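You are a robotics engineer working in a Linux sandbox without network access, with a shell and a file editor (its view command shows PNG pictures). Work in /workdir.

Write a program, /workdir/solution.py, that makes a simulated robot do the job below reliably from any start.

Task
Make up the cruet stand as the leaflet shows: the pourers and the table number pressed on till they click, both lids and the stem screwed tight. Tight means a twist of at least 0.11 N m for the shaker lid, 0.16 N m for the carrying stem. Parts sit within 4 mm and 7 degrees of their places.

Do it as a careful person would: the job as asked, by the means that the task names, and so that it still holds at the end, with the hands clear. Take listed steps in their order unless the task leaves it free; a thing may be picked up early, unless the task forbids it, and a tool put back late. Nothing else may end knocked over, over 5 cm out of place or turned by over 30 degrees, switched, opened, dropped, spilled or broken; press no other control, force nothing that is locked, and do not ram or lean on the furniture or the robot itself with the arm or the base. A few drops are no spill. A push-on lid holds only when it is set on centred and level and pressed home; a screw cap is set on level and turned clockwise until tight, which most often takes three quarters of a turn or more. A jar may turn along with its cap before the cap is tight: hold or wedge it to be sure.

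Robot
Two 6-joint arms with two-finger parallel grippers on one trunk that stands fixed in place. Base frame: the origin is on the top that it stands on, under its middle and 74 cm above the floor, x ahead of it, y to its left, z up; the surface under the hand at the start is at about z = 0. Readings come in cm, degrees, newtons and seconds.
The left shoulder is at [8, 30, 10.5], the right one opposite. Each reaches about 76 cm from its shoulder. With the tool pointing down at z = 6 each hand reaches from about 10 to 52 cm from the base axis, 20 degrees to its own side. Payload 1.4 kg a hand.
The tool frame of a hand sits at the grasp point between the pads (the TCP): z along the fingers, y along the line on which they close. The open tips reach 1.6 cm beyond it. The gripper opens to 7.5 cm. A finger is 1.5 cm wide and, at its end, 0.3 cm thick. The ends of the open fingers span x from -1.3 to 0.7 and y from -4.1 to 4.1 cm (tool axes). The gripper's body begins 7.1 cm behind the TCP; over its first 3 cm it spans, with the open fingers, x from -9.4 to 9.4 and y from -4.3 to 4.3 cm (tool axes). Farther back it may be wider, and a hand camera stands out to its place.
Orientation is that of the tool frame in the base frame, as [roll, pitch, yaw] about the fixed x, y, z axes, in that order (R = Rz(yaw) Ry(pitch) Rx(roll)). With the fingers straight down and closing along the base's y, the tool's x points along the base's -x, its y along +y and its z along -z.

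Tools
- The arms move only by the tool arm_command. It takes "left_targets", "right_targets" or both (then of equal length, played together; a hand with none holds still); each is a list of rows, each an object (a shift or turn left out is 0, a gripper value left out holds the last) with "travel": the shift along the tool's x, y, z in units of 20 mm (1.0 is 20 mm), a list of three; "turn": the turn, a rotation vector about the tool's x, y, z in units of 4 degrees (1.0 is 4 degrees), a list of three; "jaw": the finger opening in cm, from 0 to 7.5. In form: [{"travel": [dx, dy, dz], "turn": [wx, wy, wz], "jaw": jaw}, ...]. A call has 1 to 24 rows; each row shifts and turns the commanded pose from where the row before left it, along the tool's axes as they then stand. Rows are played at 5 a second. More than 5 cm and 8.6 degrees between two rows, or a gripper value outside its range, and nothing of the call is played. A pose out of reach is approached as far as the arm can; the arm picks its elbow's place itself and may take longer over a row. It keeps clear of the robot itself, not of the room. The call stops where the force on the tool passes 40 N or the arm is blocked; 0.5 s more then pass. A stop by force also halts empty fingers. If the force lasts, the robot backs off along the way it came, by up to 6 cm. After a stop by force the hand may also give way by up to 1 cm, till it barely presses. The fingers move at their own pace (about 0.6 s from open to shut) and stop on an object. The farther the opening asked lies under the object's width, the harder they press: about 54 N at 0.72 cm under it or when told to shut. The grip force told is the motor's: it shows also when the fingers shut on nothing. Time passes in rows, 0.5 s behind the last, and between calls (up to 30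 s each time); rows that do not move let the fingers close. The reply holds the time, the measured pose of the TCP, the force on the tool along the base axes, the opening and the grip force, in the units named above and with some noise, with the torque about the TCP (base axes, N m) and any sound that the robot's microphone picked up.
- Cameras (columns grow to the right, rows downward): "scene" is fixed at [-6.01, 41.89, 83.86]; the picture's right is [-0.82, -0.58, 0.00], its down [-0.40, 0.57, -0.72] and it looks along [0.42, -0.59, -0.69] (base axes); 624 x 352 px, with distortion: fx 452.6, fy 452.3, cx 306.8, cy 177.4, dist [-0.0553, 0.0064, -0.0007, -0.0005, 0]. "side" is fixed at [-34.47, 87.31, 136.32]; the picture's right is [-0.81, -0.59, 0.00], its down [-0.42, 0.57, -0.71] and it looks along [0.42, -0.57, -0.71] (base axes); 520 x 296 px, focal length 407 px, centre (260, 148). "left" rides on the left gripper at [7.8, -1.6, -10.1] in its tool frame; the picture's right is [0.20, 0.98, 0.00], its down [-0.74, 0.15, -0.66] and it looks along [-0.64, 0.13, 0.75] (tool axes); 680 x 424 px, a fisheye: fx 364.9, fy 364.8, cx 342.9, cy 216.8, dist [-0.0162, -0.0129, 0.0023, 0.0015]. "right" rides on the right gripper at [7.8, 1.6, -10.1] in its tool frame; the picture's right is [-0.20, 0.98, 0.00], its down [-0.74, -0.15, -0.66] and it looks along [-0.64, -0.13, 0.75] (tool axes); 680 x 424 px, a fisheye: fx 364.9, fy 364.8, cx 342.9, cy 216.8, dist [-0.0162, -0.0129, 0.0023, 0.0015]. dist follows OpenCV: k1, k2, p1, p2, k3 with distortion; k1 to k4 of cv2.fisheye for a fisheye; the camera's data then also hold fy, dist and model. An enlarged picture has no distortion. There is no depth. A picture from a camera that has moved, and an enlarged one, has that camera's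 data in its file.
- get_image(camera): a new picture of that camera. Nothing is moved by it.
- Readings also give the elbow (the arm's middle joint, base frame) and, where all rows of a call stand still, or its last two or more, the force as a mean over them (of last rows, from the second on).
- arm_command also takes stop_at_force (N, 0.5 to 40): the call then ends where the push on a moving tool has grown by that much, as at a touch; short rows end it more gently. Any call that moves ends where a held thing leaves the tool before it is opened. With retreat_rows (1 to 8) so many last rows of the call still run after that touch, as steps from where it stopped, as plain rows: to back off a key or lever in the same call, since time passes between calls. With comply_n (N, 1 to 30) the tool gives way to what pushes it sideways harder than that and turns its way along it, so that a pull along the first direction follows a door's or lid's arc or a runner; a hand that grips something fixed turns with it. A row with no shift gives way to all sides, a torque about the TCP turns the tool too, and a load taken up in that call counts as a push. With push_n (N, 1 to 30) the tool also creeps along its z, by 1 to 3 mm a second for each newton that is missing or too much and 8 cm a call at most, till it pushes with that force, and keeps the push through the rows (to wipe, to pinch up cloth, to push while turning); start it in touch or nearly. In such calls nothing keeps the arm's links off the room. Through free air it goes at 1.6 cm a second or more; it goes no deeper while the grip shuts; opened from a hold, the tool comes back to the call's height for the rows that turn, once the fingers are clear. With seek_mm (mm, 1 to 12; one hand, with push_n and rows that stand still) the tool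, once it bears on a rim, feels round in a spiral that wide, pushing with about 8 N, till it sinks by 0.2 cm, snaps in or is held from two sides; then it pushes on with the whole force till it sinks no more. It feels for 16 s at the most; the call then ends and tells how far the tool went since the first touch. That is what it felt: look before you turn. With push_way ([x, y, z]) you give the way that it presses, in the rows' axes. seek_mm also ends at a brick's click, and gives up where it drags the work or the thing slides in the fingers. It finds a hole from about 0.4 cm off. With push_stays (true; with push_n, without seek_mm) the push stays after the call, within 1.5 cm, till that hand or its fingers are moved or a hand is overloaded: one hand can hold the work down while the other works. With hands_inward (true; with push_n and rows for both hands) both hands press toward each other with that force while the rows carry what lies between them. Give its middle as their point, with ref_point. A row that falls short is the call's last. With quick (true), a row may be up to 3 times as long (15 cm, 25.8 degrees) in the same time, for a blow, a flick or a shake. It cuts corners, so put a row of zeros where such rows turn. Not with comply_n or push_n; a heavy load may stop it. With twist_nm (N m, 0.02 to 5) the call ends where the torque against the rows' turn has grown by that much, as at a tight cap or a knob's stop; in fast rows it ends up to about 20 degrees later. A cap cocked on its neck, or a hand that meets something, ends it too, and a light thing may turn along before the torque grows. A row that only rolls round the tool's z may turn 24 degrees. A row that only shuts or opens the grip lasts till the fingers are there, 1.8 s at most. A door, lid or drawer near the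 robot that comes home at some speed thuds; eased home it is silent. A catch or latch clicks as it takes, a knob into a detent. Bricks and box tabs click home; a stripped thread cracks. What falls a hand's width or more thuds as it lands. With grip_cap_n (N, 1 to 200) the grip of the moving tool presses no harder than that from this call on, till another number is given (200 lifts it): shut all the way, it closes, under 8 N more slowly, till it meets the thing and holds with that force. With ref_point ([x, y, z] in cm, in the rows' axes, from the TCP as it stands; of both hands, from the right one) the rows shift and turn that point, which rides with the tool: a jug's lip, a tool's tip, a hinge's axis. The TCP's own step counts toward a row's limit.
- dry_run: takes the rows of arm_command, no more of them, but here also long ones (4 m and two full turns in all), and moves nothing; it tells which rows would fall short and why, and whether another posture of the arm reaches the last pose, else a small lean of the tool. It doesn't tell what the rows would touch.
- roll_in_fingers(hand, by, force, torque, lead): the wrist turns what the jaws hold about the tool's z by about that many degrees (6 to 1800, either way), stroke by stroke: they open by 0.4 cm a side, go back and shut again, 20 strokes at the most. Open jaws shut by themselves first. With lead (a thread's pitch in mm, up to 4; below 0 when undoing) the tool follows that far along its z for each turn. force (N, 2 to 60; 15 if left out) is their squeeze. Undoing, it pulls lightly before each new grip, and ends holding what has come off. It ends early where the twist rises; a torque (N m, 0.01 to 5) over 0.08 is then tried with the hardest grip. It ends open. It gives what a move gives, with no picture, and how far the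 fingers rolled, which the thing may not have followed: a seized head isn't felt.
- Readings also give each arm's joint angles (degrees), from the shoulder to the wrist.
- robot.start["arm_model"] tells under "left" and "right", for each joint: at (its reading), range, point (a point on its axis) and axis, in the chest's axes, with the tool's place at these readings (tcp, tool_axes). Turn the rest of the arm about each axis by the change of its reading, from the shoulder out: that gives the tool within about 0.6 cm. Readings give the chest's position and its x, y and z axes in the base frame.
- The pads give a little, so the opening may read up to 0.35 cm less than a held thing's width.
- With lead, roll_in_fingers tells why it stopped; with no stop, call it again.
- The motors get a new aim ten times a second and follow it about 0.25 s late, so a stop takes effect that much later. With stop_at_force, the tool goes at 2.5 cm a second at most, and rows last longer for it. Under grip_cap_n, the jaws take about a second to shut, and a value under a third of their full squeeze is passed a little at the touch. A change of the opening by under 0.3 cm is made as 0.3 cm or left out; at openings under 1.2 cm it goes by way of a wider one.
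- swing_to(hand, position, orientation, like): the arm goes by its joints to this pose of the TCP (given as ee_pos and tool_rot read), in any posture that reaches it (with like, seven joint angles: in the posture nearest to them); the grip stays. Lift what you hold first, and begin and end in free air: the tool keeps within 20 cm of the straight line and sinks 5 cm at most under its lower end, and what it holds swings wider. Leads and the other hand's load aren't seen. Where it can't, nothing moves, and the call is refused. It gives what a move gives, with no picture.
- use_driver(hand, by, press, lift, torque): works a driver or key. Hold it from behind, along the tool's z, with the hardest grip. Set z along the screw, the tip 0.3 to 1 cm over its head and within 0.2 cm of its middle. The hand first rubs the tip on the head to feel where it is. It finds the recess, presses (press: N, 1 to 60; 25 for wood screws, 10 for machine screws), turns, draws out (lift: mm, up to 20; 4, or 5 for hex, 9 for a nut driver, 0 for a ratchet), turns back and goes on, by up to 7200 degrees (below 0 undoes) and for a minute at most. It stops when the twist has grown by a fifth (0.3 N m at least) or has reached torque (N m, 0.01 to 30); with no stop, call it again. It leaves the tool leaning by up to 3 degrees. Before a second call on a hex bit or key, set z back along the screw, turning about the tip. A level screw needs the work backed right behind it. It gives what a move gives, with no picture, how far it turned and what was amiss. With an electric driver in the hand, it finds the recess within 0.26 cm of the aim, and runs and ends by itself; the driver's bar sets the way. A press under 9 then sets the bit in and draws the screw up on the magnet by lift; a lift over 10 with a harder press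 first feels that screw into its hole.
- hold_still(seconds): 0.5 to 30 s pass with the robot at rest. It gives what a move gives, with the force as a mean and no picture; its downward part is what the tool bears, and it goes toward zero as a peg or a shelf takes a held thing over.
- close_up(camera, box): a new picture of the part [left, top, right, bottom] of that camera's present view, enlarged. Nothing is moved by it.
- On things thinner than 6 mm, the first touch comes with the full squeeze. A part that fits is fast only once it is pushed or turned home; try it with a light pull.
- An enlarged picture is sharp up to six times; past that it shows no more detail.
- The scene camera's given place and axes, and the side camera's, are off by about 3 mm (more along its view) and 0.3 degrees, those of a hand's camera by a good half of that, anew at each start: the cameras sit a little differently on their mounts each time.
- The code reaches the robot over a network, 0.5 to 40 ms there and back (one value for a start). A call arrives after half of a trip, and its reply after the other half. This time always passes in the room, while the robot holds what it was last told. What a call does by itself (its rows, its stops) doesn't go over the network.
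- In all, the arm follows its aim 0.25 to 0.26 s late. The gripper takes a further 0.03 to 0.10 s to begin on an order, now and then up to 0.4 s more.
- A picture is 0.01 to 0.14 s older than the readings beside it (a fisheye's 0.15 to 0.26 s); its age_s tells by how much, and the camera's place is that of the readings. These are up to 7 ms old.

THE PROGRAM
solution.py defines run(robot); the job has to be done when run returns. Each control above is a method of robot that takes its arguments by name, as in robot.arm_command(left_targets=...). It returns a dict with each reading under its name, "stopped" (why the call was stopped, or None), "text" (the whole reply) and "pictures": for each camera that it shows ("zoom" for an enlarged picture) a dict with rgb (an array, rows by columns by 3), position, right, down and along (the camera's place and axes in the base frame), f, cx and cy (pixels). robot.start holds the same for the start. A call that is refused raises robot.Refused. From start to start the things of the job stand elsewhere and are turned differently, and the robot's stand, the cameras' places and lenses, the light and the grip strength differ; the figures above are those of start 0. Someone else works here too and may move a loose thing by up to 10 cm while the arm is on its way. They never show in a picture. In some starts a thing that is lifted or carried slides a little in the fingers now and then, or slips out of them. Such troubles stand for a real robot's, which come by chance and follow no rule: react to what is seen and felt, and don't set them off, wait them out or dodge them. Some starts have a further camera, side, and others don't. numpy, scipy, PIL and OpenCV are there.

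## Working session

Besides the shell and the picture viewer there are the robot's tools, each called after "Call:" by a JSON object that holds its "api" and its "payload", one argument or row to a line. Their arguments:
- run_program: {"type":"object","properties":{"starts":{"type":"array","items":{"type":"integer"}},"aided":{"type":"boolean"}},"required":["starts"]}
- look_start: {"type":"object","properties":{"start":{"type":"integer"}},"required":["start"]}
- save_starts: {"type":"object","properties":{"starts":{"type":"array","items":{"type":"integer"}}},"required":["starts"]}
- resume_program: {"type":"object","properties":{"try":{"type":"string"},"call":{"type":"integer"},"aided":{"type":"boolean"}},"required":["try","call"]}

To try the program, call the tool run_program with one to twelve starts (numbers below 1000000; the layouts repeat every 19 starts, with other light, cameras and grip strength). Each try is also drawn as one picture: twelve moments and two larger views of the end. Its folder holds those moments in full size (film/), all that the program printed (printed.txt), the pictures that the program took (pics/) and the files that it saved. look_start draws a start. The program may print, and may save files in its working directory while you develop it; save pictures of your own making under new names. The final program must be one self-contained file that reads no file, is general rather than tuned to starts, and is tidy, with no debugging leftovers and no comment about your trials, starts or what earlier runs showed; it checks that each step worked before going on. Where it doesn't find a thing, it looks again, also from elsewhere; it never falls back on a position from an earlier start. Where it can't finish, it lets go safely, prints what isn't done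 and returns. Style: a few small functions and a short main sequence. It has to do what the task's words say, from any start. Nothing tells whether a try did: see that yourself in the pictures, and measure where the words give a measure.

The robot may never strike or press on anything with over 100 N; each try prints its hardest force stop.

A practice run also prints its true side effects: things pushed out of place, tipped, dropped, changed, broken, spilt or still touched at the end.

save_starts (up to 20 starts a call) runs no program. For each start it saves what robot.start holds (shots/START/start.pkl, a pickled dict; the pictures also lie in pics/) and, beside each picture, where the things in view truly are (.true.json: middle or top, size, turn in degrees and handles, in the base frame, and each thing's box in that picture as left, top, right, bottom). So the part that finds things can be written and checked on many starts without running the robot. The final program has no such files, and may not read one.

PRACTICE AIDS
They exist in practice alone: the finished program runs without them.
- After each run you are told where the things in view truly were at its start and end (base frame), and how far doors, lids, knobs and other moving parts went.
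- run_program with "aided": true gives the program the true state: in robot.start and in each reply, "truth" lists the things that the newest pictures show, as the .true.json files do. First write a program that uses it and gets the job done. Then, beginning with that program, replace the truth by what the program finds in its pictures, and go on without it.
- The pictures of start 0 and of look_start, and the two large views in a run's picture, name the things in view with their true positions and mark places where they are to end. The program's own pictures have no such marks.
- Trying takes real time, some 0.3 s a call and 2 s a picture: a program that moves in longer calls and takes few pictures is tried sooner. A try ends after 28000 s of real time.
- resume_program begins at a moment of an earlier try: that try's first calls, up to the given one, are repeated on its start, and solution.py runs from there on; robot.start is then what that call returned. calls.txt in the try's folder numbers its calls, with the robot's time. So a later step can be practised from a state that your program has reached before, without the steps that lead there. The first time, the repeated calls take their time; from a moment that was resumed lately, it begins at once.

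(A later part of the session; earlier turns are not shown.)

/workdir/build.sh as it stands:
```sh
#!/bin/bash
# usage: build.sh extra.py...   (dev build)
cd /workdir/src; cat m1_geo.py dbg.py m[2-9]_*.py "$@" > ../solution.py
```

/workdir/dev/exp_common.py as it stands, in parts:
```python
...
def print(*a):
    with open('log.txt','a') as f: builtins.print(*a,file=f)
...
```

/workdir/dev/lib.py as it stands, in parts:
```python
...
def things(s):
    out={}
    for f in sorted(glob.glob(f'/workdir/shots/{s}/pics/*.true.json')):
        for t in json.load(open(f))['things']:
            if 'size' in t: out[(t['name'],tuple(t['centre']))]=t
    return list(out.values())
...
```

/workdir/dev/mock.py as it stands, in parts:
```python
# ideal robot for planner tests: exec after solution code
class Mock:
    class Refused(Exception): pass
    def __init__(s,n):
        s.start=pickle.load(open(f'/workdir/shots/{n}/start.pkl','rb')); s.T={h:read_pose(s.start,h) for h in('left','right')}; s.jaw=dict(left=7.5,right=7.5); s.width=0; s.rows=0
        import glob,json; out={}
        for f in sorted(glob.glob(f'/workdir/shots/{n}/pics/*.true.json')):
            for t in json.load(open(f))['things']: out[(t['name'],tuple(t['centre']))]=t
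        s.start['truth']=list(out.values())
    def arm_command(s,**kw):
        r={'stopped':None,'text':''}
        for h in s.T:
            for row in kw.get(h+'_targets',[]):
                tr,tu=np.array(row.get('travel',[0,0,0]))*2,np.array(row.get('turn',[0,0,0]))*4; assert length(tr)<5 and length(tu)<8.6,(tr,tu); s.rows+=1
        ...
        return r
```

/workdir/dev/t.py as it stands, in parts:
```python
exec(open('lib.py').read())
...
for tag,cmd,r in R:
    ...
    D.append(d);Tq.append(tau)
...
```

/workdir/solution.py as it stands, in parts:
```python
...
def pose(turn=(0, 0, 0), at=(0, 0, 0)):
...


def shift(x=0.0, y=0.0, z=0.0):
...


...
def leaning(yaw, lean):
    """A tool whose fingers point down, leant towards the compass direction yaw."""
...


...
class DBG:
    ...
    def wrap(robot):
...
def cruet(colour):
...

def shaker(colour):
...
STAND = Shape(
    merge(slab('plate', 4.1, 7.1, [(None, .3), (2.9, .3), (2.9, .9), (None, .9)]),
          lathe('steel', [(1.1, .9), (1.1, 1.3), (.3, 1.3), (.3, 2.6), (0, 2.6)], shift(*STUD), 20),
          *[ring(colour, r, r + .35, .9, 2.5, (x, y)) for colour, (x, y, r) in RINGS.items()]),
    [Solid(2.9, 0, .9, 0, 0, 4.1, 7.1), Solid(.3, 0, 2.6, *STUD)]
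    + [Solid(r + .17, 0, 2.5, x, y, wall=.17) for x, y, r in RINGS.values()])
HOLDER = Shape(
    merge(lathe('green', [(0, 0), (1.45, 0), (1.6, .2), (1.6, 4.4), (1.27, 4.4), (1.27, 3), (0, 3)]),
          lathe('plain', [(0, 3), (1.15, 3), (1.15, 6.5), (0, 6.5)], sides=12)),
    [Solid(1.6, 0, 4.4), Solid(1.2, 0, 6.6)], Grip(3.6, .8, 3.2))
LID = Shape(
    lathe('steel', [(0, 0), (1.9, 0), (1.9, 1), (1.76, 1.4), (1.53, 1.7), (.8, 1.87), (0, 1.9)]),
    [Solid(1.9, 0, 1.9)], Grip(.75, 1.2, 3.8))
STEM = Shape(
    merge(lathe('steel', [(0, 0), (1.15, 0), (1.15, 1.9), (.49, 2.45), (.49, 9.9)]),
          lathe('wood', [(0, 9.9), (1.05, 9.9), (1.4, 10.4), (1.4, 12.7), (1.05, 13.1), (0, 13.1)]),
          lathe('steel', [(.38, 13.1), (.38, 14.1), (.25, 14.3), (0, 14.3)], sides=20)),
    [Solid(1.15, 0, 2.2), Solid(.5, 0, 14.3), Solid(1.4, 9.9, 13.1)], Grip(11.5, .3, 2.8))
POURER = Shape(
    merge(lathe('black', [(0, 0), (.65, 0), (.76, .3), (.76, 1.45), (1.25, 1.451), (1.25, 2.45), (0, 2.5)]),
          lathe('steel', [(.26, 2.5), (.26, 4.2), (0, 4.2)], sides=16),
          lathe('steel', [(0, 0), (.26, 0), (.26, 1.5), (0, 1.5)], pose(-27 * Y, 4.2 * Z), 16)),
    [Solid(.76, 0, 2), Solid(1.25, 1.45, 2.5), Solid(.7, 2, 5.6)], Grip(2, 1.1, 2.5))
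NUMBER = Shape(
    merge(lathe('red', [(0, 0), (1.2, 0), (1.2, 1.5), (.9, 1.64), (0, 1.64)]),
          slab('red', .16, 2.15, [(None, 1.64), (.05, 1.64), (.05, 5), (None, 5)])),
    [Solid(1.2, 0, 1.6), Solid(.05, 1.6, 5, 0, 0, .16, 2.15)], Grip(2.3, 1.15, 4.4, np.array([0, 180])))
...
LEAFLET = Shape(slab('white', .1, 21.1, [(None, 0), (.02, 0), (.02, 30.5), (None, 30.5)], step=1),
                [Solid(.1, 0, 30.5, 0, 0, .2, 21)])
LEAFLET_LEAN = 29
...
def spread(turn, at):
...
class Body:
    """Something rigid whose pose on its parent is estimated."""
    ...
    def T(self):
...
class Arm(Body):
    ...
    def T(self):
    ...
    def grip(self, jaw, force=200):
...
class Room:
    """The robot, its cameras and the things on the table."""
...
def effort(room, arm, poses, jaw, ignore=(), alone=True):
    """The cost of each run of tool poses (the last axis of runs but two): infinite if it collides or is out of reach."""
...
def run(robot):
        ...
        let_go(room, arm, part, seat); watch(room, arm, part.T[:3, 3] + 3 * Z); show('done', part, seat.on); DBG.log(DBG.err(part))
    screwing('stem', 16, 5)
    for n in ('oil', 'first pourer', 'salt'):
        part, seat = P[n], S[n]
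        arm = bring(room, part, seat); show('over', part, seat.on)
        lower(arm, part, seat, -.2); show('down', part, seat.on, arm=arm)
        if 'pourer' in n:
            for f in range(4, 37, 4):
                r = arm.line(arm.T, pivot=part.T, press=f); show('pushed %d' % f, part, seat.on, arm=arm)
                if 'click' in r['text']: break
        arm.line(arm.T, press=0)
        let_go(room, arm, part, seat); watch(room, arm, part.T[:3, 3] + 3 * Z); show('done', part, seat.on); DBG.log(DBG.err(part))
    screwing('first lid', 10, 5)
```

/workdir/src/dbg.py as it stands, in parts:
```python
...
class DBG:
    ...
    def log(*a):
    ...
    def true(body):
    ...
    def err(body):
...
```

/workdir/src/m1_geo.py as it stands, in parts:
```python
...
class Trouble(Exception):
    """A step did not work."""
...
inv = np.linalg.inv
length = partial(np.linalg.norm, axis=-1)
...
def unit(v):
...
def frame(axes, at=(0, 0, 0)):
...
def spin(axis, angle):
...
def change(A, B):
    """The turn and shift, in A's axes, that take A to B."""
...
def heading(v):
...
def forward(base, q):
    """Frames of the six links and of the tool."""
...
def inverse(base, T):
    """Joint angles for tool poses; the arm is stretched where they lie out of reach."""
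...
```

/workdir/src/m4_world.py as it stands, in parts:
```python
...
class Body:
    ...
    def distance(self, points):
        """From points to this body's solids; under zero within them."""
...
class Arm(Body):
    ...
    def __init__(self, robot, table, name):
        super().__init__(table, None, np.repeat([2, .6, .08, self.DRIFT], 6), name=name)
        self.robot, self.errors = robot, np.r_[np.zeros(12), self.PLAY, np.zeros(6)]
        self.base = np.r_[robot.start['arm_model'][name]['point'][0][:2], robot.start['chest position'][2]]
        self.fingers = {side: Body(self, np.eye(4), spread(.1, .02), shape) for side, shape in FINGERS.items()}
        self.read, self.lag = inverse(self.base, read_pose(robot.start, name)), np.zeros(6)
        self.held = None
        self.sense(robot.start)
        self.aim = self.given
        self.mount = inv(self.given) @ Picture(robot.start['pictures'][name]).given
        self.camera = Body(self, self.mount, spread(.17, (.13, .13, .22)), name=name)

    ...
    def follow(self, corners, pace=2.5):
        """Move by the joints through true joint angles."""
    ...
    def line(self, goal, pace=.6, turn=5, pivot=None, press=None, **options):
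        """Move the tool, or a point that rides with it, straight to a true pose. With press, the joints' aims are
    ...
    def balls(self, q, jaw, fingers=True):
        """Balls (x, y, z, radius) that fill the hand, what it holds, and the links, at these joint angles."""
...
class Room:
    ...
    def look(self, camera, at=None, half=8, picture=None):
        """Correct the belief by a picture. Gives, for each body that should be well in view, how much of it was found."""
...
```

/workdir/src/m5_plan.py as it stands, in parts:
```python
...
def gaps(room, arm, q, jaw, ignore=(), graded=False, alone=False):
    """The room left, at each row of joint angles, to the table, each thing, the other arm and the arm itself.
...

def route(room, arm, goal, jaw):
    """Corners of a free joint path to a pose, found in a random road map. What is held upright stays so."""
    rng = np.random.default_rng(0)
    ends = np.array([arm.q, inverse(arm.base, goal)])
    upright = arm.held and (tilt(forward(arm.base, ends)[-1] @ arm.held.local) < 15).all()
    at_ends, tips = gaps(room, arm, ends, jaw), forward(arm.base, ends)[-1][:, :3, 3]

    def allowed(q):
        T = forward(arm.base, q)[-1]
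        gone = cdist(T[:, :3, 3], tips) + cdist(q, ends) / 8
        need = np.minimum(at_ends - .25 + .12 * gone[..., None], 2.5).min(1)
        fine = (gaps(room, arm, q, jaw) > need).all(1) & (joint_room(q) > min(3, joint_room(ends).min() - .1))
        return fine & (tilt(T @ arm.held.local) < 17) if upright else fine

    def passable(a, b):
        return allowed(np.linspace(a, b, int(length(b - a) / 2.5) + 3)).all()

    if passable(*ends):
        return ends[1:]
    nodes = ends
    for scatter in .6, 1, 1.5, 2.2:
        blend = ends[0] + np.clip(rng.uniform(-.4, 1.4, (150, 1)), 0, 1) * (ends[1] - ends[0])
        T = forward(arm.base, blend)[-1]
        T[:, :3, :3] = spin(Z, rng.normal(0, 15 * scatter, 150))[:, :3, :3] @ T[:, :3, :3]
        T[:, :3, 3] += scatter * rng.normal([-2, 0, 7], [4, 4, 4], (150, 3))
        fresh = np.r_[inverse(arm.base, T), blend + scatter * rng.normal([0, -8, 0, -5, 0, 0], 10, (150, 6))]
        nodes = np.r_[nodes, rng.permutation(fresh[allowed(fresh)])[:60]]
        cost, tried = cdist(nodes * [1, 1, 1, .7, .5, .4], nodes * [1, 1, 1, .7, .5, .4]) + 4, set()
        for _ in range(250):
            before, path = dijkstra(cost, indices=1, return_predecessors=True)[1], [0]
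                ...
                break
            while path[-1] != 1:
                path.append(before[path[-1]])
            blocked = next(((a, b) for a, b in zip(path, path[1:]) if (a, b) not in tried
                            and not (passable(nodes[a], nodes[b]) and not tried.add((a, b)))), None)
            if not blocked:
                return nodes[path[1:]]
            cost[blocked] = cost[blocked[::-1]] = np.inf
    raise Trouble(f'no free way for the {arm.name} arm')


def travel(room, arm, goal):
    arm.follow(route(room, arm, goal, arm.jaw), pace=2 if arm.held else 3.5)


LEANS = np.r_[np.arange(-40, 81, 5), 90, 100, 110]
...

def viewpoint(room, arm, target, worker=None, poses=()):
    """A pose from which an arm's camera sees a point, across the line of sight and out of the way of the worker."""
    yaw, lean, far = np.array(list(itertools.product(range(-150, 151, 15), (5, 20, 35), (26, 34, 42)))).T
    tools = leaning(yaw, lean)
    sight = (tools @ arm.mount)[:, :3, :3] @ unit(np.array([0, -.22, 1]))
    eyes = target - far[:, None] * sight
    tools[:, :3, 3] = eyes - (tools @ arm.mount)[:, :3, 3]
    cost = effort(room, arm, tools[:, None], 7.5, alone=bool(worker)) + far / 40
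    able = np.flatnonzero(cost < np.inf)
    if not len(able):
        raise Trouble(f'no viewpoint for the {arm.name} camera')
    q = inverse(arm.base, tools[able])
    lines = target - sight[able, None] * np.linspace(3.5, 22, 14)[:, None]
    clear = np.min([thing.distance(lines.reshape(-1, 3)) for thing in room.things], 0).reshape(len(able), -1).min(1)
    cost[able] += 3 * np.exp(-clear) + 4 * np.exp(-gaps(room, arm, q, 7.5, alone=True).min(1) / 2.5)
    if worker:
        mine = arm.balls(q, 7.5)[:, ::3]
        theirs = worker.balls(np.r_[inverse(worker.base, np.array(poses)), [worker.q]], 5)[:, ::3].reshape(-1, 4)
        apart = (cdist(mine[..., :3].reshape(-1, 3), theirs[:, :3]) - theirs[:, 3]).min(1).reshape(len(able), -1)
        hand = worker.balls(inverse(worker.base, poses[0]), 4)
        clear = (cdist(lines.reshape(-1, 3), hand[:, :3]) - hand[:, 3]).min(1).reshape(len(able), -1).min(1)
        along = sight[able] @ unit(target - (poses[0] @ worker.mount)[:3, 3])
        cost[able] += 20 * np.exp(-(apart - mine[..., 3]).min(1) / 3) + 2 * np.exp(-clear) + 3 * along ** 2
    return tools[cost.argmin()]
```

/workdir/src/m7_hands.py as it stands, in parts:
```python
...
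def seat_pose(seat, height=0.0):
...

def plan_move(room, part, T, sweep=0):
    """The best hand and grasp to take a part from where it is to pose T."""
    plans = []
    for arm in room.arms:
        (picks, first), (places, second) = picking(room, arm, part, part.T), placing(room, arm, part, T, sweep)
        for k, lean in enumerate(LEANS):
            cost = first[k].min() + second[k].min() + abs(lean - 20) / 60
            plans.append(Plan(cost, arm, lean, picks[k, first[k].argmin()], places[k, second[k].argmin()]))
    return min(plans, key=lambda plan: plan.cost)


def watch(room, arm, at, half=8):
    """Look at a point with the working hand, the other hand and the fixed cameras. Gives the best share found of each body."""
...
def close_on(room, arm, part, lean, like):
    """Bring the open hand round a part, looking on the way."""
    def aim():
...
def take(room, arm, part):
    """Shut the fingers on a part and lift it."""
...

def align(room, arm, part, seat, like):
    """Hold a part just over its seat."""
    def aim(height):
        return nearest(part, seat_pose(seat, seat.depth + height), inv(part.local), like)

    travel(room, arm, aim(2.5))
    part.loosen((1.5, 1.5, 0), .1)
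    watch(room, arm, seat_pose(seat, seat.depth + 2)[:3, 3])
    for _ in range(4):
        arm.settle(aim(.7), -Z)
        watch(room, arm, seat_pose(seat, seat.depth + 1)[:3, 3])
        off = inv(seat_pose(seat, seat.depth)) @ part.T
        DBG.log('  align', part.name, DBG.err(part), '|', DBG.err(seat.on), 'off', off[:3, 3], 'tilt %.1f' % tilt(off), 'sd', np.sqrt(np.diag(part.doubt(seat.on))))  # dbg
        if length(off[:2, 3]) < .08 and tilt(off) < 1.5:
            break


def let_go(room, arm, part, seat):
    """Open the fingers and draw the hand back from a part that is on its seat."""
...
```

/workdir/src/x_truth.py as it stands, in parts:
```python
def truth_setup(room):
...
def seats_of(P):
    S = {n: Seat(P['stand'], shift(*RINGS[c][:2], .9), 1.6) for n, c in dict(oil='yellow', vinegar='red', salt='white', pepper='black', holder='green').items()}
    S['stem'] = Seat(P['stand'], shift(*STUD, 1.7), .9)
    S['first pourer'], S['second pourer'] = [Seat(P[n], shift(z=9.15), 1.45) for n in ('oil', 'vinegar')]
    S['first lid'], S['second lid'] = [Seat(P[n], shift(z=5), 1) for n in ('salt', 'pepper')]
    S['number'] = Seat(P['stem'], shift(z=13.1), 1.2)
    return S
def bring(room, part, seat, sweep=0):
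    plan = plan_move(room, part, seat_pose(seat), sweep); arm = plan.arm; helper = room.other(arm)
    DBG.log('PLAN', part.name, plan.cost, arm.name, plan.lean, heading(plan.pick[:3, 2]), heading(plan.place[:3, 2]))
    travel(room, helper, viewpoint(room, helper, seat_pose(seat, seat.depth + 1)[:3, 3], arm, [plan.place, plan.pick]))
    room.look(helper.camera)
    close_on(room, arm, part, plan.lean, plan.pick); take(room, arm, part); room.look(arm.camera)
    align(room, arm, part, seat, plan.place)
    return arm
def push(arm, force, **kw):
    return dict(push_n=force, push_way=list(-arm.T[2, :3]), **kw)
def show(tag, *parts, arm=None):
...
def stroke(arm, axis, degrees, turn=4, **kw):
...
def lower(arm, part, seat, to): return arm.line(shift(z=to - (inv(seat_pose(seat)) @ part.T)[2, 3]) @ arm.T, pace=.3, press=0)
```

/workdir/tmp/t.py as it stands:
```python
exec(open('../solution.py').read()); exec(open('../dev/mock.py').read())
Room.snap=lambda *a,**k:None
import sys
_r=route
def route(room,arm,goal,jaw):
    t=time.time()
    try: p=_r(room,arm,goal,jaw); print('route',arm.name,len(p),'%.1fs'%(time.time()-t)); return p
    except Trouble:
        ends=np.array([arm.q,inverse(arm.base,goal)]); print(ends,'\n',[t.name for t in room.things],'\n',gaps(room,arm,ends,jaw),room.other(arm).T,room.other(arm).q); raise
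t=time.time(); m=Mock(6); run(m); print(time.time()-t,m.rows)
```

```bash
cd /workdir; cat > tmp/sweep.py <<'E'
exec(open('../solution.py').read()); exec(open('../dev/mock.py').read())
import sys
def runs(ok):
    best=(0,0)
    for i in range(len(ok)):
        n=0
        while n<len(ok) and ok[(i+n)%len(ok)]: n+=1
        best=max(best,(n,i))
    return best
for s in (6,3,14):
    m=Mock(s); room=Room(DBG.wrap(m))
    st=[t for t in DBG.truth if t['name']=='cruet stand base'][0]
    P={}
    def add(n,shape,T): P[n]=Body(room.table,T,spread(0,0),shape,n); room.things.append(P[n]); return P[n]
    add('stand',STAND,shift(*st['centre'][:2],0)); add('leaflet',LEAFLET,P['stand'].T@pose(LEAFLET_LEAN*Y,(17,0,0)))
    print('== stand',st['centre'],[a.base for a in room.arms])
    def table(part):
        yaws=np.arange(0,360,5)
        for arm in room.arms:
            out=[]
            for lean in range(-30,111,10):
                tools=part.T@shift(z=part.shape.grip.height)@leaning(yaws,lean)@shift(-.15,0,-part.shape.grip.depth)
                c=effort(room,arm,tools[:,None],part.shape.grip.width+1,[part])
                if part.name=='number': c[yaws%180>0]=np.inf
                n,i=runs(c<4)
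                if n: out.append('%d:%d@%d'%(lean,(n-1)*5,(yaws[i]+(n-1)*2.5+180)%360-180))
            print('  ',part.name,arm.name,' '.join(out))
    S=P['stand'].T
    table(add('stem',STEM,S@shift(3,0,1.3)))
    add('oil',cruet('yellow'),S@shift(3,6.2,.9)); add('vin',cruet('red'),S@shift(3,-6.2,.9))
    table(add('p1',POURER,P['oil'].T@shift(z=9.15))); table(add('p2',POURER,P['vin'].T@shift(z=9.15)))
    table(add('salt',shaker('white'),S@shift(-3.8,6.2,.9))); table(add('pep',shaker('white'),S@shift(-3.8,-6.2,.9)))
    table(add('l1',LID,P['salt'].T@shift(z=5))); table(add('l2',LID,P['pep'].T@shift(z=5)))
    table(add('holder',HOLDER,S@shift(-4,0,.9))); table(add('number',NUMBER,P['stem'].T@shift(z=13.1)))
E
cd tmp; python sweep.py
```

```text
== stand [38.0, -22.5, 1.3] [array([ 6.  , 30.  , 10.49]), array([  6.  , -30.  ,  10.49])]
   stem left 50:30@-55 60:80@-55 70:100@-55 80:115@-57 90:50@-95
   stem right -30:35@-97 -20:40@-95 -10:40@-90 0:80@-65 10:215@12 20:185@12 30:175@12 40:165@12 50:155@12 60:155@12 70:145@12 80:135@12 90:45@7
   p1 left 40:55@-52 50:95@-52 60:115@-52 70:125@-52 80:135@-52 90:125@-52
   p1 right -30:35@132 -20:30@130 -10:35@127 0:45@117 10:190@20 20:175@22 30:165@22 40:160@20 50:95@-7 60:90@-10 70:85@-7 80:80@-5 90:60@0
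   p2 left 70:10@-30 80:20@-25 90:25@-17
   p2 right -30:35@-107 -20:40@-105 -10:45@-97 0:100@-65 10:215@2 20:185@2 30:175@2 40:155@7 50:120@20 60:110@20 70:105@17 80:100@15 90:40@35
   salt left -30:10@-175 -20:5@-177 30:20@-90 40:105@-47 50:110@-45 60:110@-45
   salt right -30:70@120 -20:75@117 -10:70@115 0:55@102 10:40@95 20:25@87 30:40@0 40:155@12 50:145@12 60:125@12
   pep left 50:35@-57 60:50@-45
   pep right -30:50@-105 -20:45@-102 -10:45@-102 0:30@-90 10:20@-85 20:15@-82 30:40@0 40:160@15 50:150@10 60:135@7
   l1 left -30:5@-177 -20:0@-180 30:40@-85 40:105@-52 50:115@-52 60:120@-50 70:115@-47
   l1 right -30:60@125 -20:80@115 -10:75@112 0:75@107 10:70@100 20:40@85 30:50@0 40:160@15 50:140@10 60:125@12 70:110@15
   l2 left 50:35@-57 60:45@-47 70:50@-40
   l2 right -30:60@-100 -20:50@-100 -10:50@-100 0:45@-92 10:40@-85 20:40@85 30:50@0 40:170@10 50:150@10 60:135@7 70:50@40
   holder left 40:25@-82 50:10@-15 60:15@-12
   holder right 10:20@100 20:30@95 30:40@90 40:40@0 50:40@0 60:40@0
   number left 80:0@0 90:0@0 100:0@0
   number right 10:0@0 20:0@0 30:0@0 40:0@0 50:0@0 60:0@0 70:0@0 80:0@0 90:0@0
== stand [38.0, -2.5, 1.3] [array([ 6. , 30. , 10.5]), array([  6. , -30. ,  10.5])]
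   stem left -30:15@-157 -20:10@-160 20:85@-42 30:125@-42 40:135@-42 50:145@-42 60:145@-42 70:145@-42 80:140@-45 90:40@-10
   stem right -30:20@-75 -20:20@-75 -10:10@155 20:130@40 30:145@37 40:145@37 50:150@40 60:145@37 70:145@37 80:135@37 90:45@7
   p1 left -30:25@77 -20:20@-150 -10:10@-150 10:15@-37 20:135@-37 30:145@-37 40:150@-35 50:150@-35 60:145@-37 70:145@-37 80:135@-37 90:110@-40
   p1 right -30:10@160 -20:5@162 20:75@42 30:120@45 40:135@42 50:65@7 60:60@5 70:60@5 80:60@5 90:45@7
   p2 left -30:5@-167 30:75@-47 40:90@-35 50:55@-12 60:55@-7 70:55@-7 80:55@-7 90:45@-7
   p2 right -30:30@-80 -20:25@-77 -10:20@-80 0:5@147 10:135@32 20:155@32 30:155@32 40:155@32 50:150@35 60:140@35 70:140@35 80:135@32 90:100@35
   salt left -30:50@-145 -20:60@-135 -10:65@-132 0:65@-127 10:60@-125 20:25@-137 30:40@0 40:155@-22 50:145@-27 60:140@-30
   salt right -30:40@155 -20:45@152 -10:50@145 0:50@105 10:35@92 20:25@87 30:40@0 40:130@25 50:120@25 60:105@22
   pep left -30:25@-162 -20:25@-162 -10:30@-160 10:35@-92 20:25@-87 30:40@0 40:110@-25 50:100@-25 60:95@-22
   pep right -30:35@147 -20:40@145 -10:60@130 0:60@125 10:55@122 20:20@135 30:40@0 40:155@22 50:150@25 60:140@30
   l1 left -30:45@-147 -20:55@-142 -10:65@-132 0:65@-127 10:65@-122 20:85@-107 30:50@0 40:155@-27 50:155@-32 60:150@-35 70:135@-37
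   l1 right -30:35@157 -20:35@157 -10:35@152 0:50@140 10:70@100 20:40@85 30:50@0 40:130@30 50:115@27 60:105@22 70:95@22
   l2 left -30:20@-165 -20:20@-165 -10:20@-165 0:0@-170 10:30@-80 20:40@-85 30:50@0 40:110@-30 50:100@-25 60:90@-25 70:85@-22
   l2 right -30:35@147 -20:60@135 -10:65@127 0:65@122 10:60@120 20:80@105 30:50@0 40:160@25 50:160@30 60:150@35 70:140@35
   holder left -30:15@-167 -20:10@-165 -10:5@-162 10:20@-100 20:35@-97 30:40@-90 40:40@0 50:40@0 60:40@0
   holder right -30:10@165 -20:10@165 -10:5@162 10:20@100 20:35@97 30:40@90 40:40@0 50:40@0 60:40@0
   number left 30:0@0 40:0@0 50:0@0 60:0@0 70:0@0 80:0@0 90:0@0
   number right 30:0@0 40:0@0 50:0@0 60:0@0 70:0@0 80:0@0 90:0@0
== stand [33.0, -7.5, 1.3] [array([ 6.  , 30.  , 10.52]), array([  6.  , -30.  ,  10.52])]
   stem left -30:15@-167 -20:10@-170 20:85@-52 30:125@-52 40:135@-52 50:140@-50 60:145@-52 70:145@-52 80:140@-50 90:40@-10
   stem right -30:35@-72 -20:35@-72 -10:35@-67 0:50@-55 10:195@37 20:175@37 30:165@37 40:165@37 50:155@37 60:150@35 70:145@37 80:135@37 90:45@7
   p1 left -30:25@67 -20:20@-160 -10:15@67 10:60@-45 20:140@-45 30:150@-45 40:150@-45 50:150@-45 60:150@-45 70:145@-47 80:135@-47 90:115@-47
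   p1 right -30:25@157 -20:20@155 -10:20@155 10:125@42 20:155@42 30:155@42 40:155@42 50:75@2 60:65@2 70:65@2 80:60@5 90:45@7
   p2 left -30:0@-175 30:60@-55 40:80@-40 50:45@-17 60:45@-12 70:50@-10 80:50@-10 90:35@-12
   p2 right -30:40@-80 -20:45@-77 -10:50@-70 0:145@-17 10:225@27 20:190@30 30:175@27 40:165@27 50:145@32 60:140@35 70:135@32 80:125@27 90:35@62
   salt left -30:50@-155 -20:60@-150 -10:75@-137 0:65@-127 10:60@-125 20:30@-140 30:40@0 40:140@-30 50:135@-32 60:130@-35
   salt right -30:55@152 -20:65@142 -10:95@127 0:55@102 10:40@95 20:25@87 30:40@0 40:135@22 50:120@25 60:105@22
   pep left -30:25@-172 -20:25@-172 -10:15@-167 20:25@-87 30:35@-2 40:95@-32 50:90@-30 60:85@-27
   pep right -30:40@150 -20:40@145 -10:65@127 0:60@125 10:55@122 20:15@132 30:40@0 40:155@22 50:150@25 60:140@30
   l1 left -30:45@-157 -20:50@-155 -10:65@-142 0:75@-132 10:75@-127 20:95@-112 30:50@0 40:145@-32 50:140@-40 60:135@-42 70:125@-42
   l1 right -30:50@155 -20:55@147 -10:80@135 0:100@120 10:70@100 20:40@85 30:50@0 40:135@27 50:120@25 60:105@22 70:90@25
   l2 left -30:20@-175 -20:20@-175 -10:10@-175 20:40@-85 30:35@-7 40:100@-35 50:90@-30 60:85@-27 70:75@-27
   l2 right -30:40@150 -20:70@130 -10:70@125 0:65@122 10:60@120 20:75@102 30:50@0 40:160@25 50:155@32 60:145@32 70:55@-2
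   holder left -30:25@-172 -20:20@-170 -10:15@-167 10:20@-100 20:35@-97 30:40@-90 40:40@0 50:40@0 60:40@0
   holder right -30:15@167 -20:10@165 -10:5@162 10:20@100 20:35@97 30:40@90 40:40@0 50:40@0 60:40@0
   number left 40:0@0 50:0@0 60:0@0 70:0@0 80:0@0 90:0@0
   number right 20:0@0 30:0@0 40:0@0 50:0@0 60:0@0 70:0@0 80:0@0 90:0@0
```

```bash
cd /workdir; python - <<'E'
import re
p='src/m5_plan.py'; s=open(p).read()
s=s.replace('''    if passable(*ends):
        return ends[1:]
    nodes = ends
    for scatter in .6, 1, 1.5, 2.2:
''','''    if at_ends[1, -2] < 1:
        return None
    if passable(*ends):
        return ends[1:]
    nodes = ends
    for scatter in .6, 1, 1.5, 2.2:
''')
s=s.replace('''    raise Trouble(f'no free way for the {arm.name} arm')


def travel(room, arm, goal):
    arm.follow(route(room, arm, goal, arm.jaw), pace=2 if arm.held else 3.5)
''','''

def travel(room, arm, goal, may_ask=True):
    """Go to a pose. The other arm is drawn back if it is in the way."""
    corners = route(room, arm, goal)
    if corners is None and may_ask:
        travel(room, room.other(arm), room.other(arm).home, False)
        corners = route(room, arm, goal)
    if corners is None:
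        raise Trouble(f'no free way for the {arm.name} arm')
    arm.follow(corners, pace=2 if arm.held else 3.5)
''')
s=s.replace('def route(room, arm, goal, jaw):','def route(room, arm, goal):').replace('gaps(room, arm, ends, jaw)','gaps(room, arm, ends, arm.jaw)').replace('(gaps(room, arm, q, jaw) > need)','(gaps(room, arm, q, arm.jaw) > need)')
a=s.index('def viewpoint')
s=s[:a]+'''def viewpoint(room, arm, target, busy=()):
    """A pose from which an arm's camera sees a point well. If the other arm is busy at the given poses, it keeps out
    of their way and looks across that arm's line of sight."""
    yaw, lean, far = np.array(list(itertools.product(range(-150, 151, 15), (5, 20, 35), (26, 34, 42)))).T
    tools = leaning(yaw, lean)
    eyes = tools @ arm.mount
    tools[:, :3, 3] = target - far[:, None] * (eyes[:, :3, :3] @ unit(np.array([0, -.22, 1]))) - eyes[:, :3, 3]
    tools = np.r_[[arm.T], tools]
    cost = effort(room, arm, tools[:, None], 7.5, alone=not len(busy))
    tools, cost = tools[cost < np.inf], cost[cost < np.inf]
    if not len(tools):
        return arm.T
    q, eyes, other = inverse(arm.base, tools), tools @ arm.mount, room.other(arm)
    sight = unit(target - eyes[:, :3, 3])
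    lines = (target - sight[:, None] * np.linspace(3.5, 22, 14)[:, None]).reshape(-1, 3)
    clear = np.min([thing.distance(lines) for thing in room.things], 0).reshape(len(q), -1).min(1)
    aside = length(np.einsum('ijk,ij->ik', eyes[:, :3, :3], sight) - unit(np.array([0, -.22, 1])))
    cost += length(target - eyes[:, :3, 3]) / 25 + 60 * aside ** 4 + 3 * np.exp(-clear) + .6 * (length(q - arm.q) > 1)
    cost += 4 * np.exp(-gaps(room, arm, q, 7.5, alone=True).min(1) / 2.5)
    if len(busy):
        mine, theirs = arm.balls(q, 7.5)[:, ::3], other.balls(inverse(other.base, np.array(busy)), 5)
        some, hand = theirs[:, ::3].reshape(-1, 4), other.balls(other.q, other.jaw)
        apart = (cdist(mine[..., :3].reshape(-1, 3), some[:, :3]) - some[:, 3]).min(1).reshape(len(q), -1)
        clear = (cdist(lines, hand[:, :3]) - hand[:, 3]).min(1).reshape(len(q), -1).min(1)
        along = sight @ unit(target - other.camera.T[:3, 3])
        cost += 20 * np.exp(-(apart - mine[..., 3]).min(1) / 3) + 2 * np.exp(-clear.clip(0)) + 3 * along ** 2
    return tools[cost.argmin()]


'''
s=s.replace('''    corners = route(room, arm, goal)
    if corners is None and may_ask''','''    if length(change(arm.T, goal)) < .3:
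        return
    corners = route(room, arm, goal)
    if corners is None and may_ask''')
open(p,'w').write(s)
p='src/m4_world.py'; s=open(p).read()
s=s.replace('''        self.held = None
''','''        self.held, self.home = None, forward(self.base, np.array([np.sign(self.base[1]) * 25, -20, 15, 70, 0, 0]))[-1]
''')
open(p,'w').write(s)
p='src/m7_hands.py'; s=open(p).read()
s=s.replace('''def align(room, arm, part, seat, like):''','''def align(room, arm, part, seat, like, busy=()):''')
s=s.replace('''    travel(room, arm, aim(2.5))
''','''    travel(room, arm, aim(2.5))
    helper = room.other(arm)
    travel(room, helper, viewpoint(room, helper, seat_pose(seat, seat.depth + 1)[:3, 3], [arm.T, aim(0), *busy]), False)
    room.look(helper.camera)
''')
open(p,'w').write(s)
p='src/x_truth.py'; s=open(p).read()
a=s.index('def bring'); b=s.index('def push')
s=s[:a]+'''def bring(room, part, seat, sweep=0, lean=None):
    global LEANS
    keep = LEANS
    plan = plan_move(room, part, seat_pose(seat), sweep, lean); arm = plan.arm
    DBG.log('PLAN', part.name, plan.cost, arm.name, plan.lean, heading(plan.pick[:3, 2]), heading(plan.place[:3, 2]))
    close_on(room, arm, part, plan.lean, plan.pick); take(room, arm, part); room.look(arm.camera)
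    T = seat_pose(seat)
    align(room, arm, part, seat, plan.place, T @ spin(Z, np.linspace(0, -sweep, 4)) @ inv(T) @ plan.place)
    return arm
'''+s[b:]
open(p,'w').write(s)
p='src/m7_hands.py'; s=open(p).read()
s=s.replace("def plan_move(room, part, T, sweep=0):","def plan_move(room, part, T, sweep=0, only=None):").replace("+ abs(lean - 20) / 60","+ (abs(lean - 20) / 60 if only is None else abs(lean - only))")
open(p,'w').write(s)
E
cat > src/x1.py <<'E'
def run(robot):
    room = Room(DBG.wrap(robot)); P = truth_setup(room); S = seats_of(P)
    which = {6: 'stem', 8: 'lid', 4: 'pourer'}[WHICH[round(DBG.true(P['oil'])['centre'][1] + 100 * DBG.true(P['salt'])['centre'][1])]]
    for c in room.fixed + [a.camera for a in room.arms]: room.look(c, picture=room.lenses[c.name])
    def screwing(n, lean, sweep, presses, parts=1):
        part, seat = P[n], S[n]
        arm = bring(room, part, seat, sweep, lean); show('over', part, seat.on)
        lower(arm, part, seat, 0); show('down', part, seat.on, arm=arm)
        start = inv(seat_pose(seat)) @ arm.T; twists = [.25, .25, .4, .6, .9, 1.3]
        for k, force in enumerate(presses):
            arm.line(arm.T, pivot=part.T, press=force); show('pushed %d' % force, part, seat.on, arm=arm)
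            axis = frame(np.eye(3), part.T[:3, 3]); begin = arm.T
            for j in range(parts):
                r = stroke(arm, axis, sweep / parts, 6 if len(twists) == 6 else 2, press=force, twist_nm=twists[0]); show('turned', part, seat.on, arm=arm)
                if r['stopped']: twists.pop(0); break
            arm.line(arm.T, press=0); arm.grip(part.shape.grip.width + 1); show('open', part, seat.on, arm=arm)
            if not twists or 'crack' in r['text']: break
            stroke(arm, axis, change(begin, arm.T)[:3] @ begin[2, :3], 7.5); arm.line(seat_pose(seat) @ start); arm.grip(0)
            if abs(DBG.true(P['stand'])['yaw'] + 90) > 15: break
        let_go(room, arm, part, seat); watch(room, arm, part.T[:3, 3] + 3 * Z); show('done', part, seat.on); DBG.log(DBG.err(part))
    def simple(n):
        part, seat = P[n], S[n]
        arm = bring(room, part, seat); show('over', part, seat.on)
        lower(arm, part, seat, -.2); show('down', part, seat.on, arm=arm)
        if 'pourer' in n:
            for f in range(4, 37, 4):
                r = arm.line(arm.T, pivot=part.T, press=f); show('pushed %d' % f, part, seat.on, arm=arm)
                if 'click' in r['text']: break
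        arm.line(arm.T, press=0)
        let_go(room, arm, part, seat); watch(room, arm, part.T[:3, 3] + 3 * Z); show('done', part, seat.on); DBG.log(DBG.err(part))
    if which == 'stem': screwing('stem', 20, 140, [5, 5] + [15] * 18)
    if which == 'lid': simple('salt'); screwing('first lid', 40, 120, [5, 15, 25, 25, 25, 25, 25, 25], 3)
    if which == 'pourer': simple('oil'); simple('first pourer'); simple('vinegar'); simple('second pourer')
E
python - <<'E' >> src/x1.py
exec(open('/workdir/dev/lib.py').read())
W={}
for s in (6,8,4):
    t={x['name']:x for x in things(s)}; W[round(t['small oil cruet']['centre'][1]+100*t['glazed salt shaker']['centre'][1])]=s
print('WHICH =',W)
E
tail -1 src/x1.py; ./build.sh x_truth.py x1.py; cd tmp; rm log.txt; sed -i 's/^def route(room,arm,goal,jaw)/def route(room,arm,goal)/; s/_r(room,arm,goal,jaw)/_r(room,arm,goal)/; s/len(p)/p if p is None else len(p)/; s/Mock(6)/Mock(int(sys.argv[1]))/' t.py; for s in 6 8 4; do python t.py $s 2>&1 | tr '\n' ';' | tail -c 900; echo; done; grep PLAN log.txt
```

```text
WHICH = {-4290: 6, -4100: 4}
route right 2 0.1s;route right 1 0.0s;route left 1 0.0s;2.466409683227539 1592;
route left 1 0.0s;route left 3 0.4s;route right 1 0.0s;route right None 0.0s;route left 2 0.1s;route right 2 0.3s;route right 2 0.1s;route left 1 0.0s;route right None 0.0s;route left 1 0.0s;route right 4 1.8s;route right 2 0.1s;route left 1 0.0s;route right None 0.0s;route left 1 0.0s;route right 2 0.3s;route right 2 0.1s;route left 1 0.0s;7.253321647644043 771;
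route left 2 0.1s;route left 2 0.4s;route right 1 0.0s;route right None 0.0s;route left 2 0.1s;route right 2 0.1s;route right 2 0.1s;route left 1 0.0s;route right 3 0.8s;route right 2 0.1s;route left 1 0.0s;route right None 0.0s;route left 1 0.0s;route right 2 0.3s;route right 2 0.1s;route left 1 0.0s;6.3552587032318115 708;
[0|0] PLAN stem 8.322252498402444 right 25 -30.00000000000003 75.1772804084471
[0|0] PLAN oil 1.1157014543242059 left 40 -75.00000000000003 -45.096903069273566
[14|0] PLAN first pourer 1.7332737075662856 right 30 3.2957308541365062 21.136244667452875
[41|0] PLAN vinegar 0.8168688088231594 right 25 29.999999999999996 -0.09676851222457236
[59|0] PLAN second pourer 1.2838914863357545 right 25 30.821186106644614 -2.077884630393954
[0|0] PLAN oil 1.0943337394881851 left 40 -59.999999999999986 -45.167846853794934
[14|0] PLAN first pourer 1.7985370822855635 right 30 5.930828751840222 20.714474716864245
[41|0] PLAN vinegar 0.8448458010146799 right 30 30.999999999999968 -0.16772505059815943
[55|0] PLAN second pourer 1.355661990160153 right 25 35.227932930408016 5.229757458220382
```

```bash
cd /workdir; sed -i '$d' src/x1.py; python - <<'E' >> src/x1.py
exec(open('/workdir/dev/lib.py').read())
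W={}
for s in (6,8,4):
    t={x['name']:x for x in things(s)}; W[round(10*t['table number']['centre'][1]+100*t['table number']['centre'][0])]=s
print('WHICH =',W)
E
python - <<'E'
p='/workdir/src/x1.py'; s=open(p).read()
s=s.replace("WHICH[round(DBG.true(P['oil'])['centre'][1] + 100 * DBG.true(P['salt'])['centre'][1])]","WHICH[[round(10 * t['centre'][1] + 100 * t['centre'][0]) for t in DBG.truth if t['name'] == 'table number'][0]]")
open(p,'w').write(s)
E
tail -1 src/x1.py;  ./build.sh x_truth.py x1.py; cd tmp; rm log.txt;  python t.py 8 2>&1 | tr '\n' ';' | tail -c 900; grep PLAN log.txt
```

```text
WHICH = {4490: 6, 4748: 8, 4836: 4}
route right 1 0.0s;route right 2 0.1s;route left 1 0.0s;route right 2 0.1s;route right 2 0.1s;3.100944995880127 984;[0|0] PLAN salt 0.6844795917218098 right 20 -23.00000000000002 29.90309693072644
[14|0] PLAN first lid 6.058262395397462 right 40 14.999999999999998 72.8315269781363
```

Call:
{"api": "run_program", "payload": {
  "starts": [6,8,4],
  "aided": true
}}

```text
start 6: the program ran to its end; ended at 433 s after 192 calls; force stops 0; side effects: none; picture: runs/013_start6/film.png
truly, at the start (base frame, cm): cruet stand base middle [38.0, -22.5, 1.3], turned -90.0 degrees; small oil cruet middle [47.0, 10.0, 5.7], turned -90.0 degrees; small vinegar cruet middle [47.0, -1.0, 5.7], turned -90.0 degrees; glazed salt shaker middle [37.5, -43.0, 3.4], turned -90.0 degrees; glazed pepper shaker middle [37.5, -51.0, 3.4], turned -90.0 degrees; toothpick holder middle [28.0, 4.5, 3.7], turned -90.0 degrees; cruet pourer middle [37.0, 10.0, 3.3], turned -90.0 degrees; cruet pourer middle [37.0, -1.0, 3.3], turned -90.0 degrees; shaker lid middle [28.5, -43.0, 1.4], turned -90.0 degrees; shaker lid middle [28.5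, -51.0, 1.4], turned -90.0 degrees; carrying stem middle [47.0, -56.0, 7.6], turned -90.0 degrees; table number middle [49.0, -41.0, 1.3], turned -166.0 degrees; cruet tray middle [38.0, -50.0, 1.1], turned -90.0 degrees; cruet tray middle [38.0, 5.0, 0.9], turned -90.0 degrees; salad spinner basket middle [35.0, -100.5, 16.9], turned to -0.0 degrees (shut 0.0, open 360.0); salad spinner middle [35.9, -100.5, 18.7], turned -90.0 degrees
truly, at the end (base frame, cm): cruet stand base middle [38.1, -22.4, 1.3], turned -89.0 degrees; small oil cruet middle [47.0, 10.0, 5.7], turned -90.0 degrees; small vinegar cruet middle [47.0, -1.0, 5.7], turned -90.0 degrees; glazed salt shaker middle [37.5, -43.0, 3.4], turned -90.0 degrees; glazed pepper shaker middle [37.5, -51.0, 3.4], turned -90.0 degrees; toothpick holder middle [28.0, 4.5, 3.7], turned -90.0 degrees; cruet pourer middle [37.0, 10.0, 3.3], turned -90.0 degrees; cruet pourer middle [37.0, -1.0, 3.3], turned -90.0 degrees; shaker lid middle [28.5, -43.0, 1.4], turned -90.0 degrees; shaker lid middle [28.5, -51.0, 1.4], turned -90.0 degrees; carrying stem middle [41.1, -22.4, 8.6], turned 16.0 degrees; table number middle [49.0, -41.0, 1.3], turned -167.0 degrees; cruet tray middle [38.0, 5.0, 0.9], turned -90.0 degrees; leaflet middle [64.5, -22.5, 13.3], turned -90.0 degrees; cruet tray middle [38.0, -50.0, 1.1], turned -90.0 degrees
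truly, parts that move: salad spinner basket turns from 0 (shut) to 360 (open) degrees: -0 at the start, -0 to -0 on the way, -0 at the end

start 8: the program crashed; ended at 154 s after 100 calls; force stops 0; side effects: cs lid0 is still touched; picture: runs/013_start8/film.png
truly, at the start (base frame, cm): cruet stand base middle [38.0, -22.5, 1.3], turned -90.0 degrees; small oil cruet middle [47.0, 10.0, 5.7], turned -90.0 degrees; small vinegar cruet middle [47.0, -1.0, 5.7], turned -90.0 degrees; glazed salt shaker middle [37.9, -41.1, 3.4], turned -23.0 degrees; glazed pepper shaker middle [37.5, -51.0, 3.4], turned -90.0 degrees; toothpick holder middle [28.0, 4.5, 3.7], turned -90.0 degrees; cruet pourer middle [37.0, 10.0, 3.3], turned -90.0 degrees; cruet pourer middle [37.0, -1.0, 3.3], turned -90.0 degrees; shaker lid middle [28.5, -43.0, 1.4], turned -90.0 degrees; shaker lid middle [28.5, -51.0, 1.4], turned -90.0 degrees; carrying stem middle [47.0, -56.0, 7.6], turned -90.0 degrees; table number middle [51.4, -39.2, 1.6], turned 66.0 degrees; cruet tray middle [38.0, -50.0, 1.1], turned -90.0 degrees; cruet tray middle [38.0, 5.0, 0.9], turned -90.0 degrees; spray arm tray middle [30.0, 20.5, -24.4], turned -90.0 degrees; burger press plunger middle [6.0, -97.0, 30.2], slid to -0.0 (shut 0.0, open 8.5)
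truly, at the end (base frame, cm): cruet stand base middle [38.0, -22.5, 1.3], turned -90.0 degrees; small oil cruet middle [47.0, 10.0, 5.7], turned -90.0 degrees; small vinegar cruet middle [47.0, -1.0, 5.7], turned -90.0 degrees; glazed salt shaker middle [34.3, -16.3, 3.9], turned 31.0 degrees; glazed pepper shaker middle [37.5, -51.0, 3.4], turned -90.0 degrees; toothpick holder middle [28.0, 4.5, 3.7], turned -90.0 degrees; cruet pourer middle [37.0, 10.0, 3.3], turned -90.0 degrees; cruet pourer middle [37.0, -1.0, 3.3], turned -90.0 degrees; shaker lid middle [34.3, -16.3, 6.9], turned 175.0 degrees; shaker lid middle [28.5, -51.0, 1.4], turned -90.0 degrees; carrying stem middle [47.0, -56.0, 7.6], turned -90.0 degrees; table number middle [51.4, -39.2, 1.6], turned 66.0 degrees; cruet tray middle [38.0, 5.0, 0.9], turned -90.0 degrees; leaflet middle [64.5, -22.5, 13.3], turned -90.0 degrees; cruet tray middle [38.0, -50.0, 1.1], turned -90.0 degrees
truly, parts that move: burger press plunger slides from 0 (shut) to 85 (open) mm: -0 at the start, -0 to -0 on the way, -0 at the end
Traceback (most recent call last):
  File "solution.py", line 1102, in run
    if which == 'lid': simple('salt'); screwing('first lid', 40, 120, [5, 15, 25, 25, 25, 25, 25, 25], 3)
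                                       ~~~~~~~~^^^^^^^^^^^^^^^^^^^^^^^^^^^^^^^^^^^^^^^^^^^^^^^^^^^^^^^^^^
  File "solution.py", line 1086, in screwing
    arm.line(arm.T, press=0); arm.grip(part.shape.grip.width + 1); show('open', part, seat.on, arm=arm)
    ~~~~~~~~^^^^^^^^^^^^^^^^
  File "solution.py", line 689, in line
    return self.play(forward(self.base, reads)[-1], touching=press is not None, **options)
           ~~~~~~~~~^^^^^^^^^^^^^^^^^^^^^^^^^^^^^^^^^^^^^^^^^^^^^^^^^^^^^^^^^^^^^^^^^^^^^^
  File "solution.py", line 651, in play
    reply = self.robot.arm_command(**{self.name + '_targets': rows[first:first + 24]}, **options)
  File "solution.py", line 163, in g
    r = f(**kw); DBG.calls += 1
Refused: row 1 steps farther than a row can; nothing moved

start 4: the program ran to its end; ended at 245 s after 160 calls; force stops 0; side effects: none; picture: runs/013_start4/film.png
truly, at the start (base frame, cm): cruet stand base middle [38.0, -22.5, 1.3], turned -90.0 degrees; small oil cruet middle [47.0, 10.0, 5.7], turned -90.0 degrees; small vinegar cruet middle [49.1, -3.2, 5.7], turned 61.0 degrees; glazed salt shaker middle [39.2, -41.1, 3.4], turned -118.0 degrees; glazed pepper shaker middle [36.2, -52.2, 3.4], turned -90.0 degrees; toothpick holder middle [28.0, 4.5, 3.7], turned -90.0 degrees; cruet pourer middle [37.0, 10.0, 3.3], turned -90.0 degrees; cruet pourer middle [37.0, -1.0, 3.3], turned -90.0 degrees; shaker lid middle [27.3, -44.2, 1.4], turned -90.0 degrees; shaker lid middle [27.2, -52.2, 1.4], turned -90.0 degrees; carrying stem middle [45.7, -57.3, 7.6], turned -90.0 degrees; table number middle [51.4, -30.4, 0.9], turned 117.0 degrees; cruet tray middle [36.8, -51.2, 1.1], turned -90.0 degrees; cruet tray middle [38.0,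 5.0, 0.9], turned -90.0 degrees; burger press plunger middle [6.0, -97.0, 30.2], slid to -0.0 (shut 0.0, open 8.5); salad spinner basket middle [35.0, -100.5, 16.9], turned to -0.0 degrees (shut 0.0, open 360.0)
truly, at the end (base frame, cm): cruet stand base middle [38.0, -22.5, 1.3], turned -90.0 degrees; small oil cruet middle [44.3, -22.8, 3.5], turned 83.0 degrees; small vinegar cruet middle [41.1, -28.8, 6.2], turned 45.0 degrees; glazed salt shaker middle [39.2, -41.1, 3.4], turned -118.0 degrees; glazed pepper shaker middle [36.2, -52.2, 3.4], turned -90.0 degrees; toothpick holder middle [16.9, 8.3, 1.6], turned 173.0 degrees; cruet pourer middle [49.2, -27.2, 1.6], turned 75.0 degrees; cruet pourer middle [41.1, -28.8, 13.0], turned -107.0 degrees; shaker lid middle [27.3, -44.2, 1.4], turned -90.0 degrees; shaker lid middle [27.2, -52.2, 1.4], turned -90.0 degrees; carrying stem middle [45.7, -57.3, 7.6], turned -90.0 degrees; table number middle [51.8, -30.7, 0.9], turned 108.0 degrees; cruet tray middle [38.1, -11.8, 5.2], turned -82.0 degrees; leaflet middle [65.4, -23.6, 13.3], turned -90.0 degrees; cruet tray middle [36.8, -51.2, 1.1], turned -90.0 degrees
truly, parts that move: burger press plunger slides from 0 (shut) to 85 (open) mm: -0 at the start, -0 to -0 on the way, -0 at the end; salad spinner basket turns from 0 (shut) to 360 (open) degrees: -0 at the start, -0 to -0 on the way, -0 at the end
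```

```bash
cd /workdir; ls runs | tail -3
```

```text
013_start4
013_start6
013_start8
```

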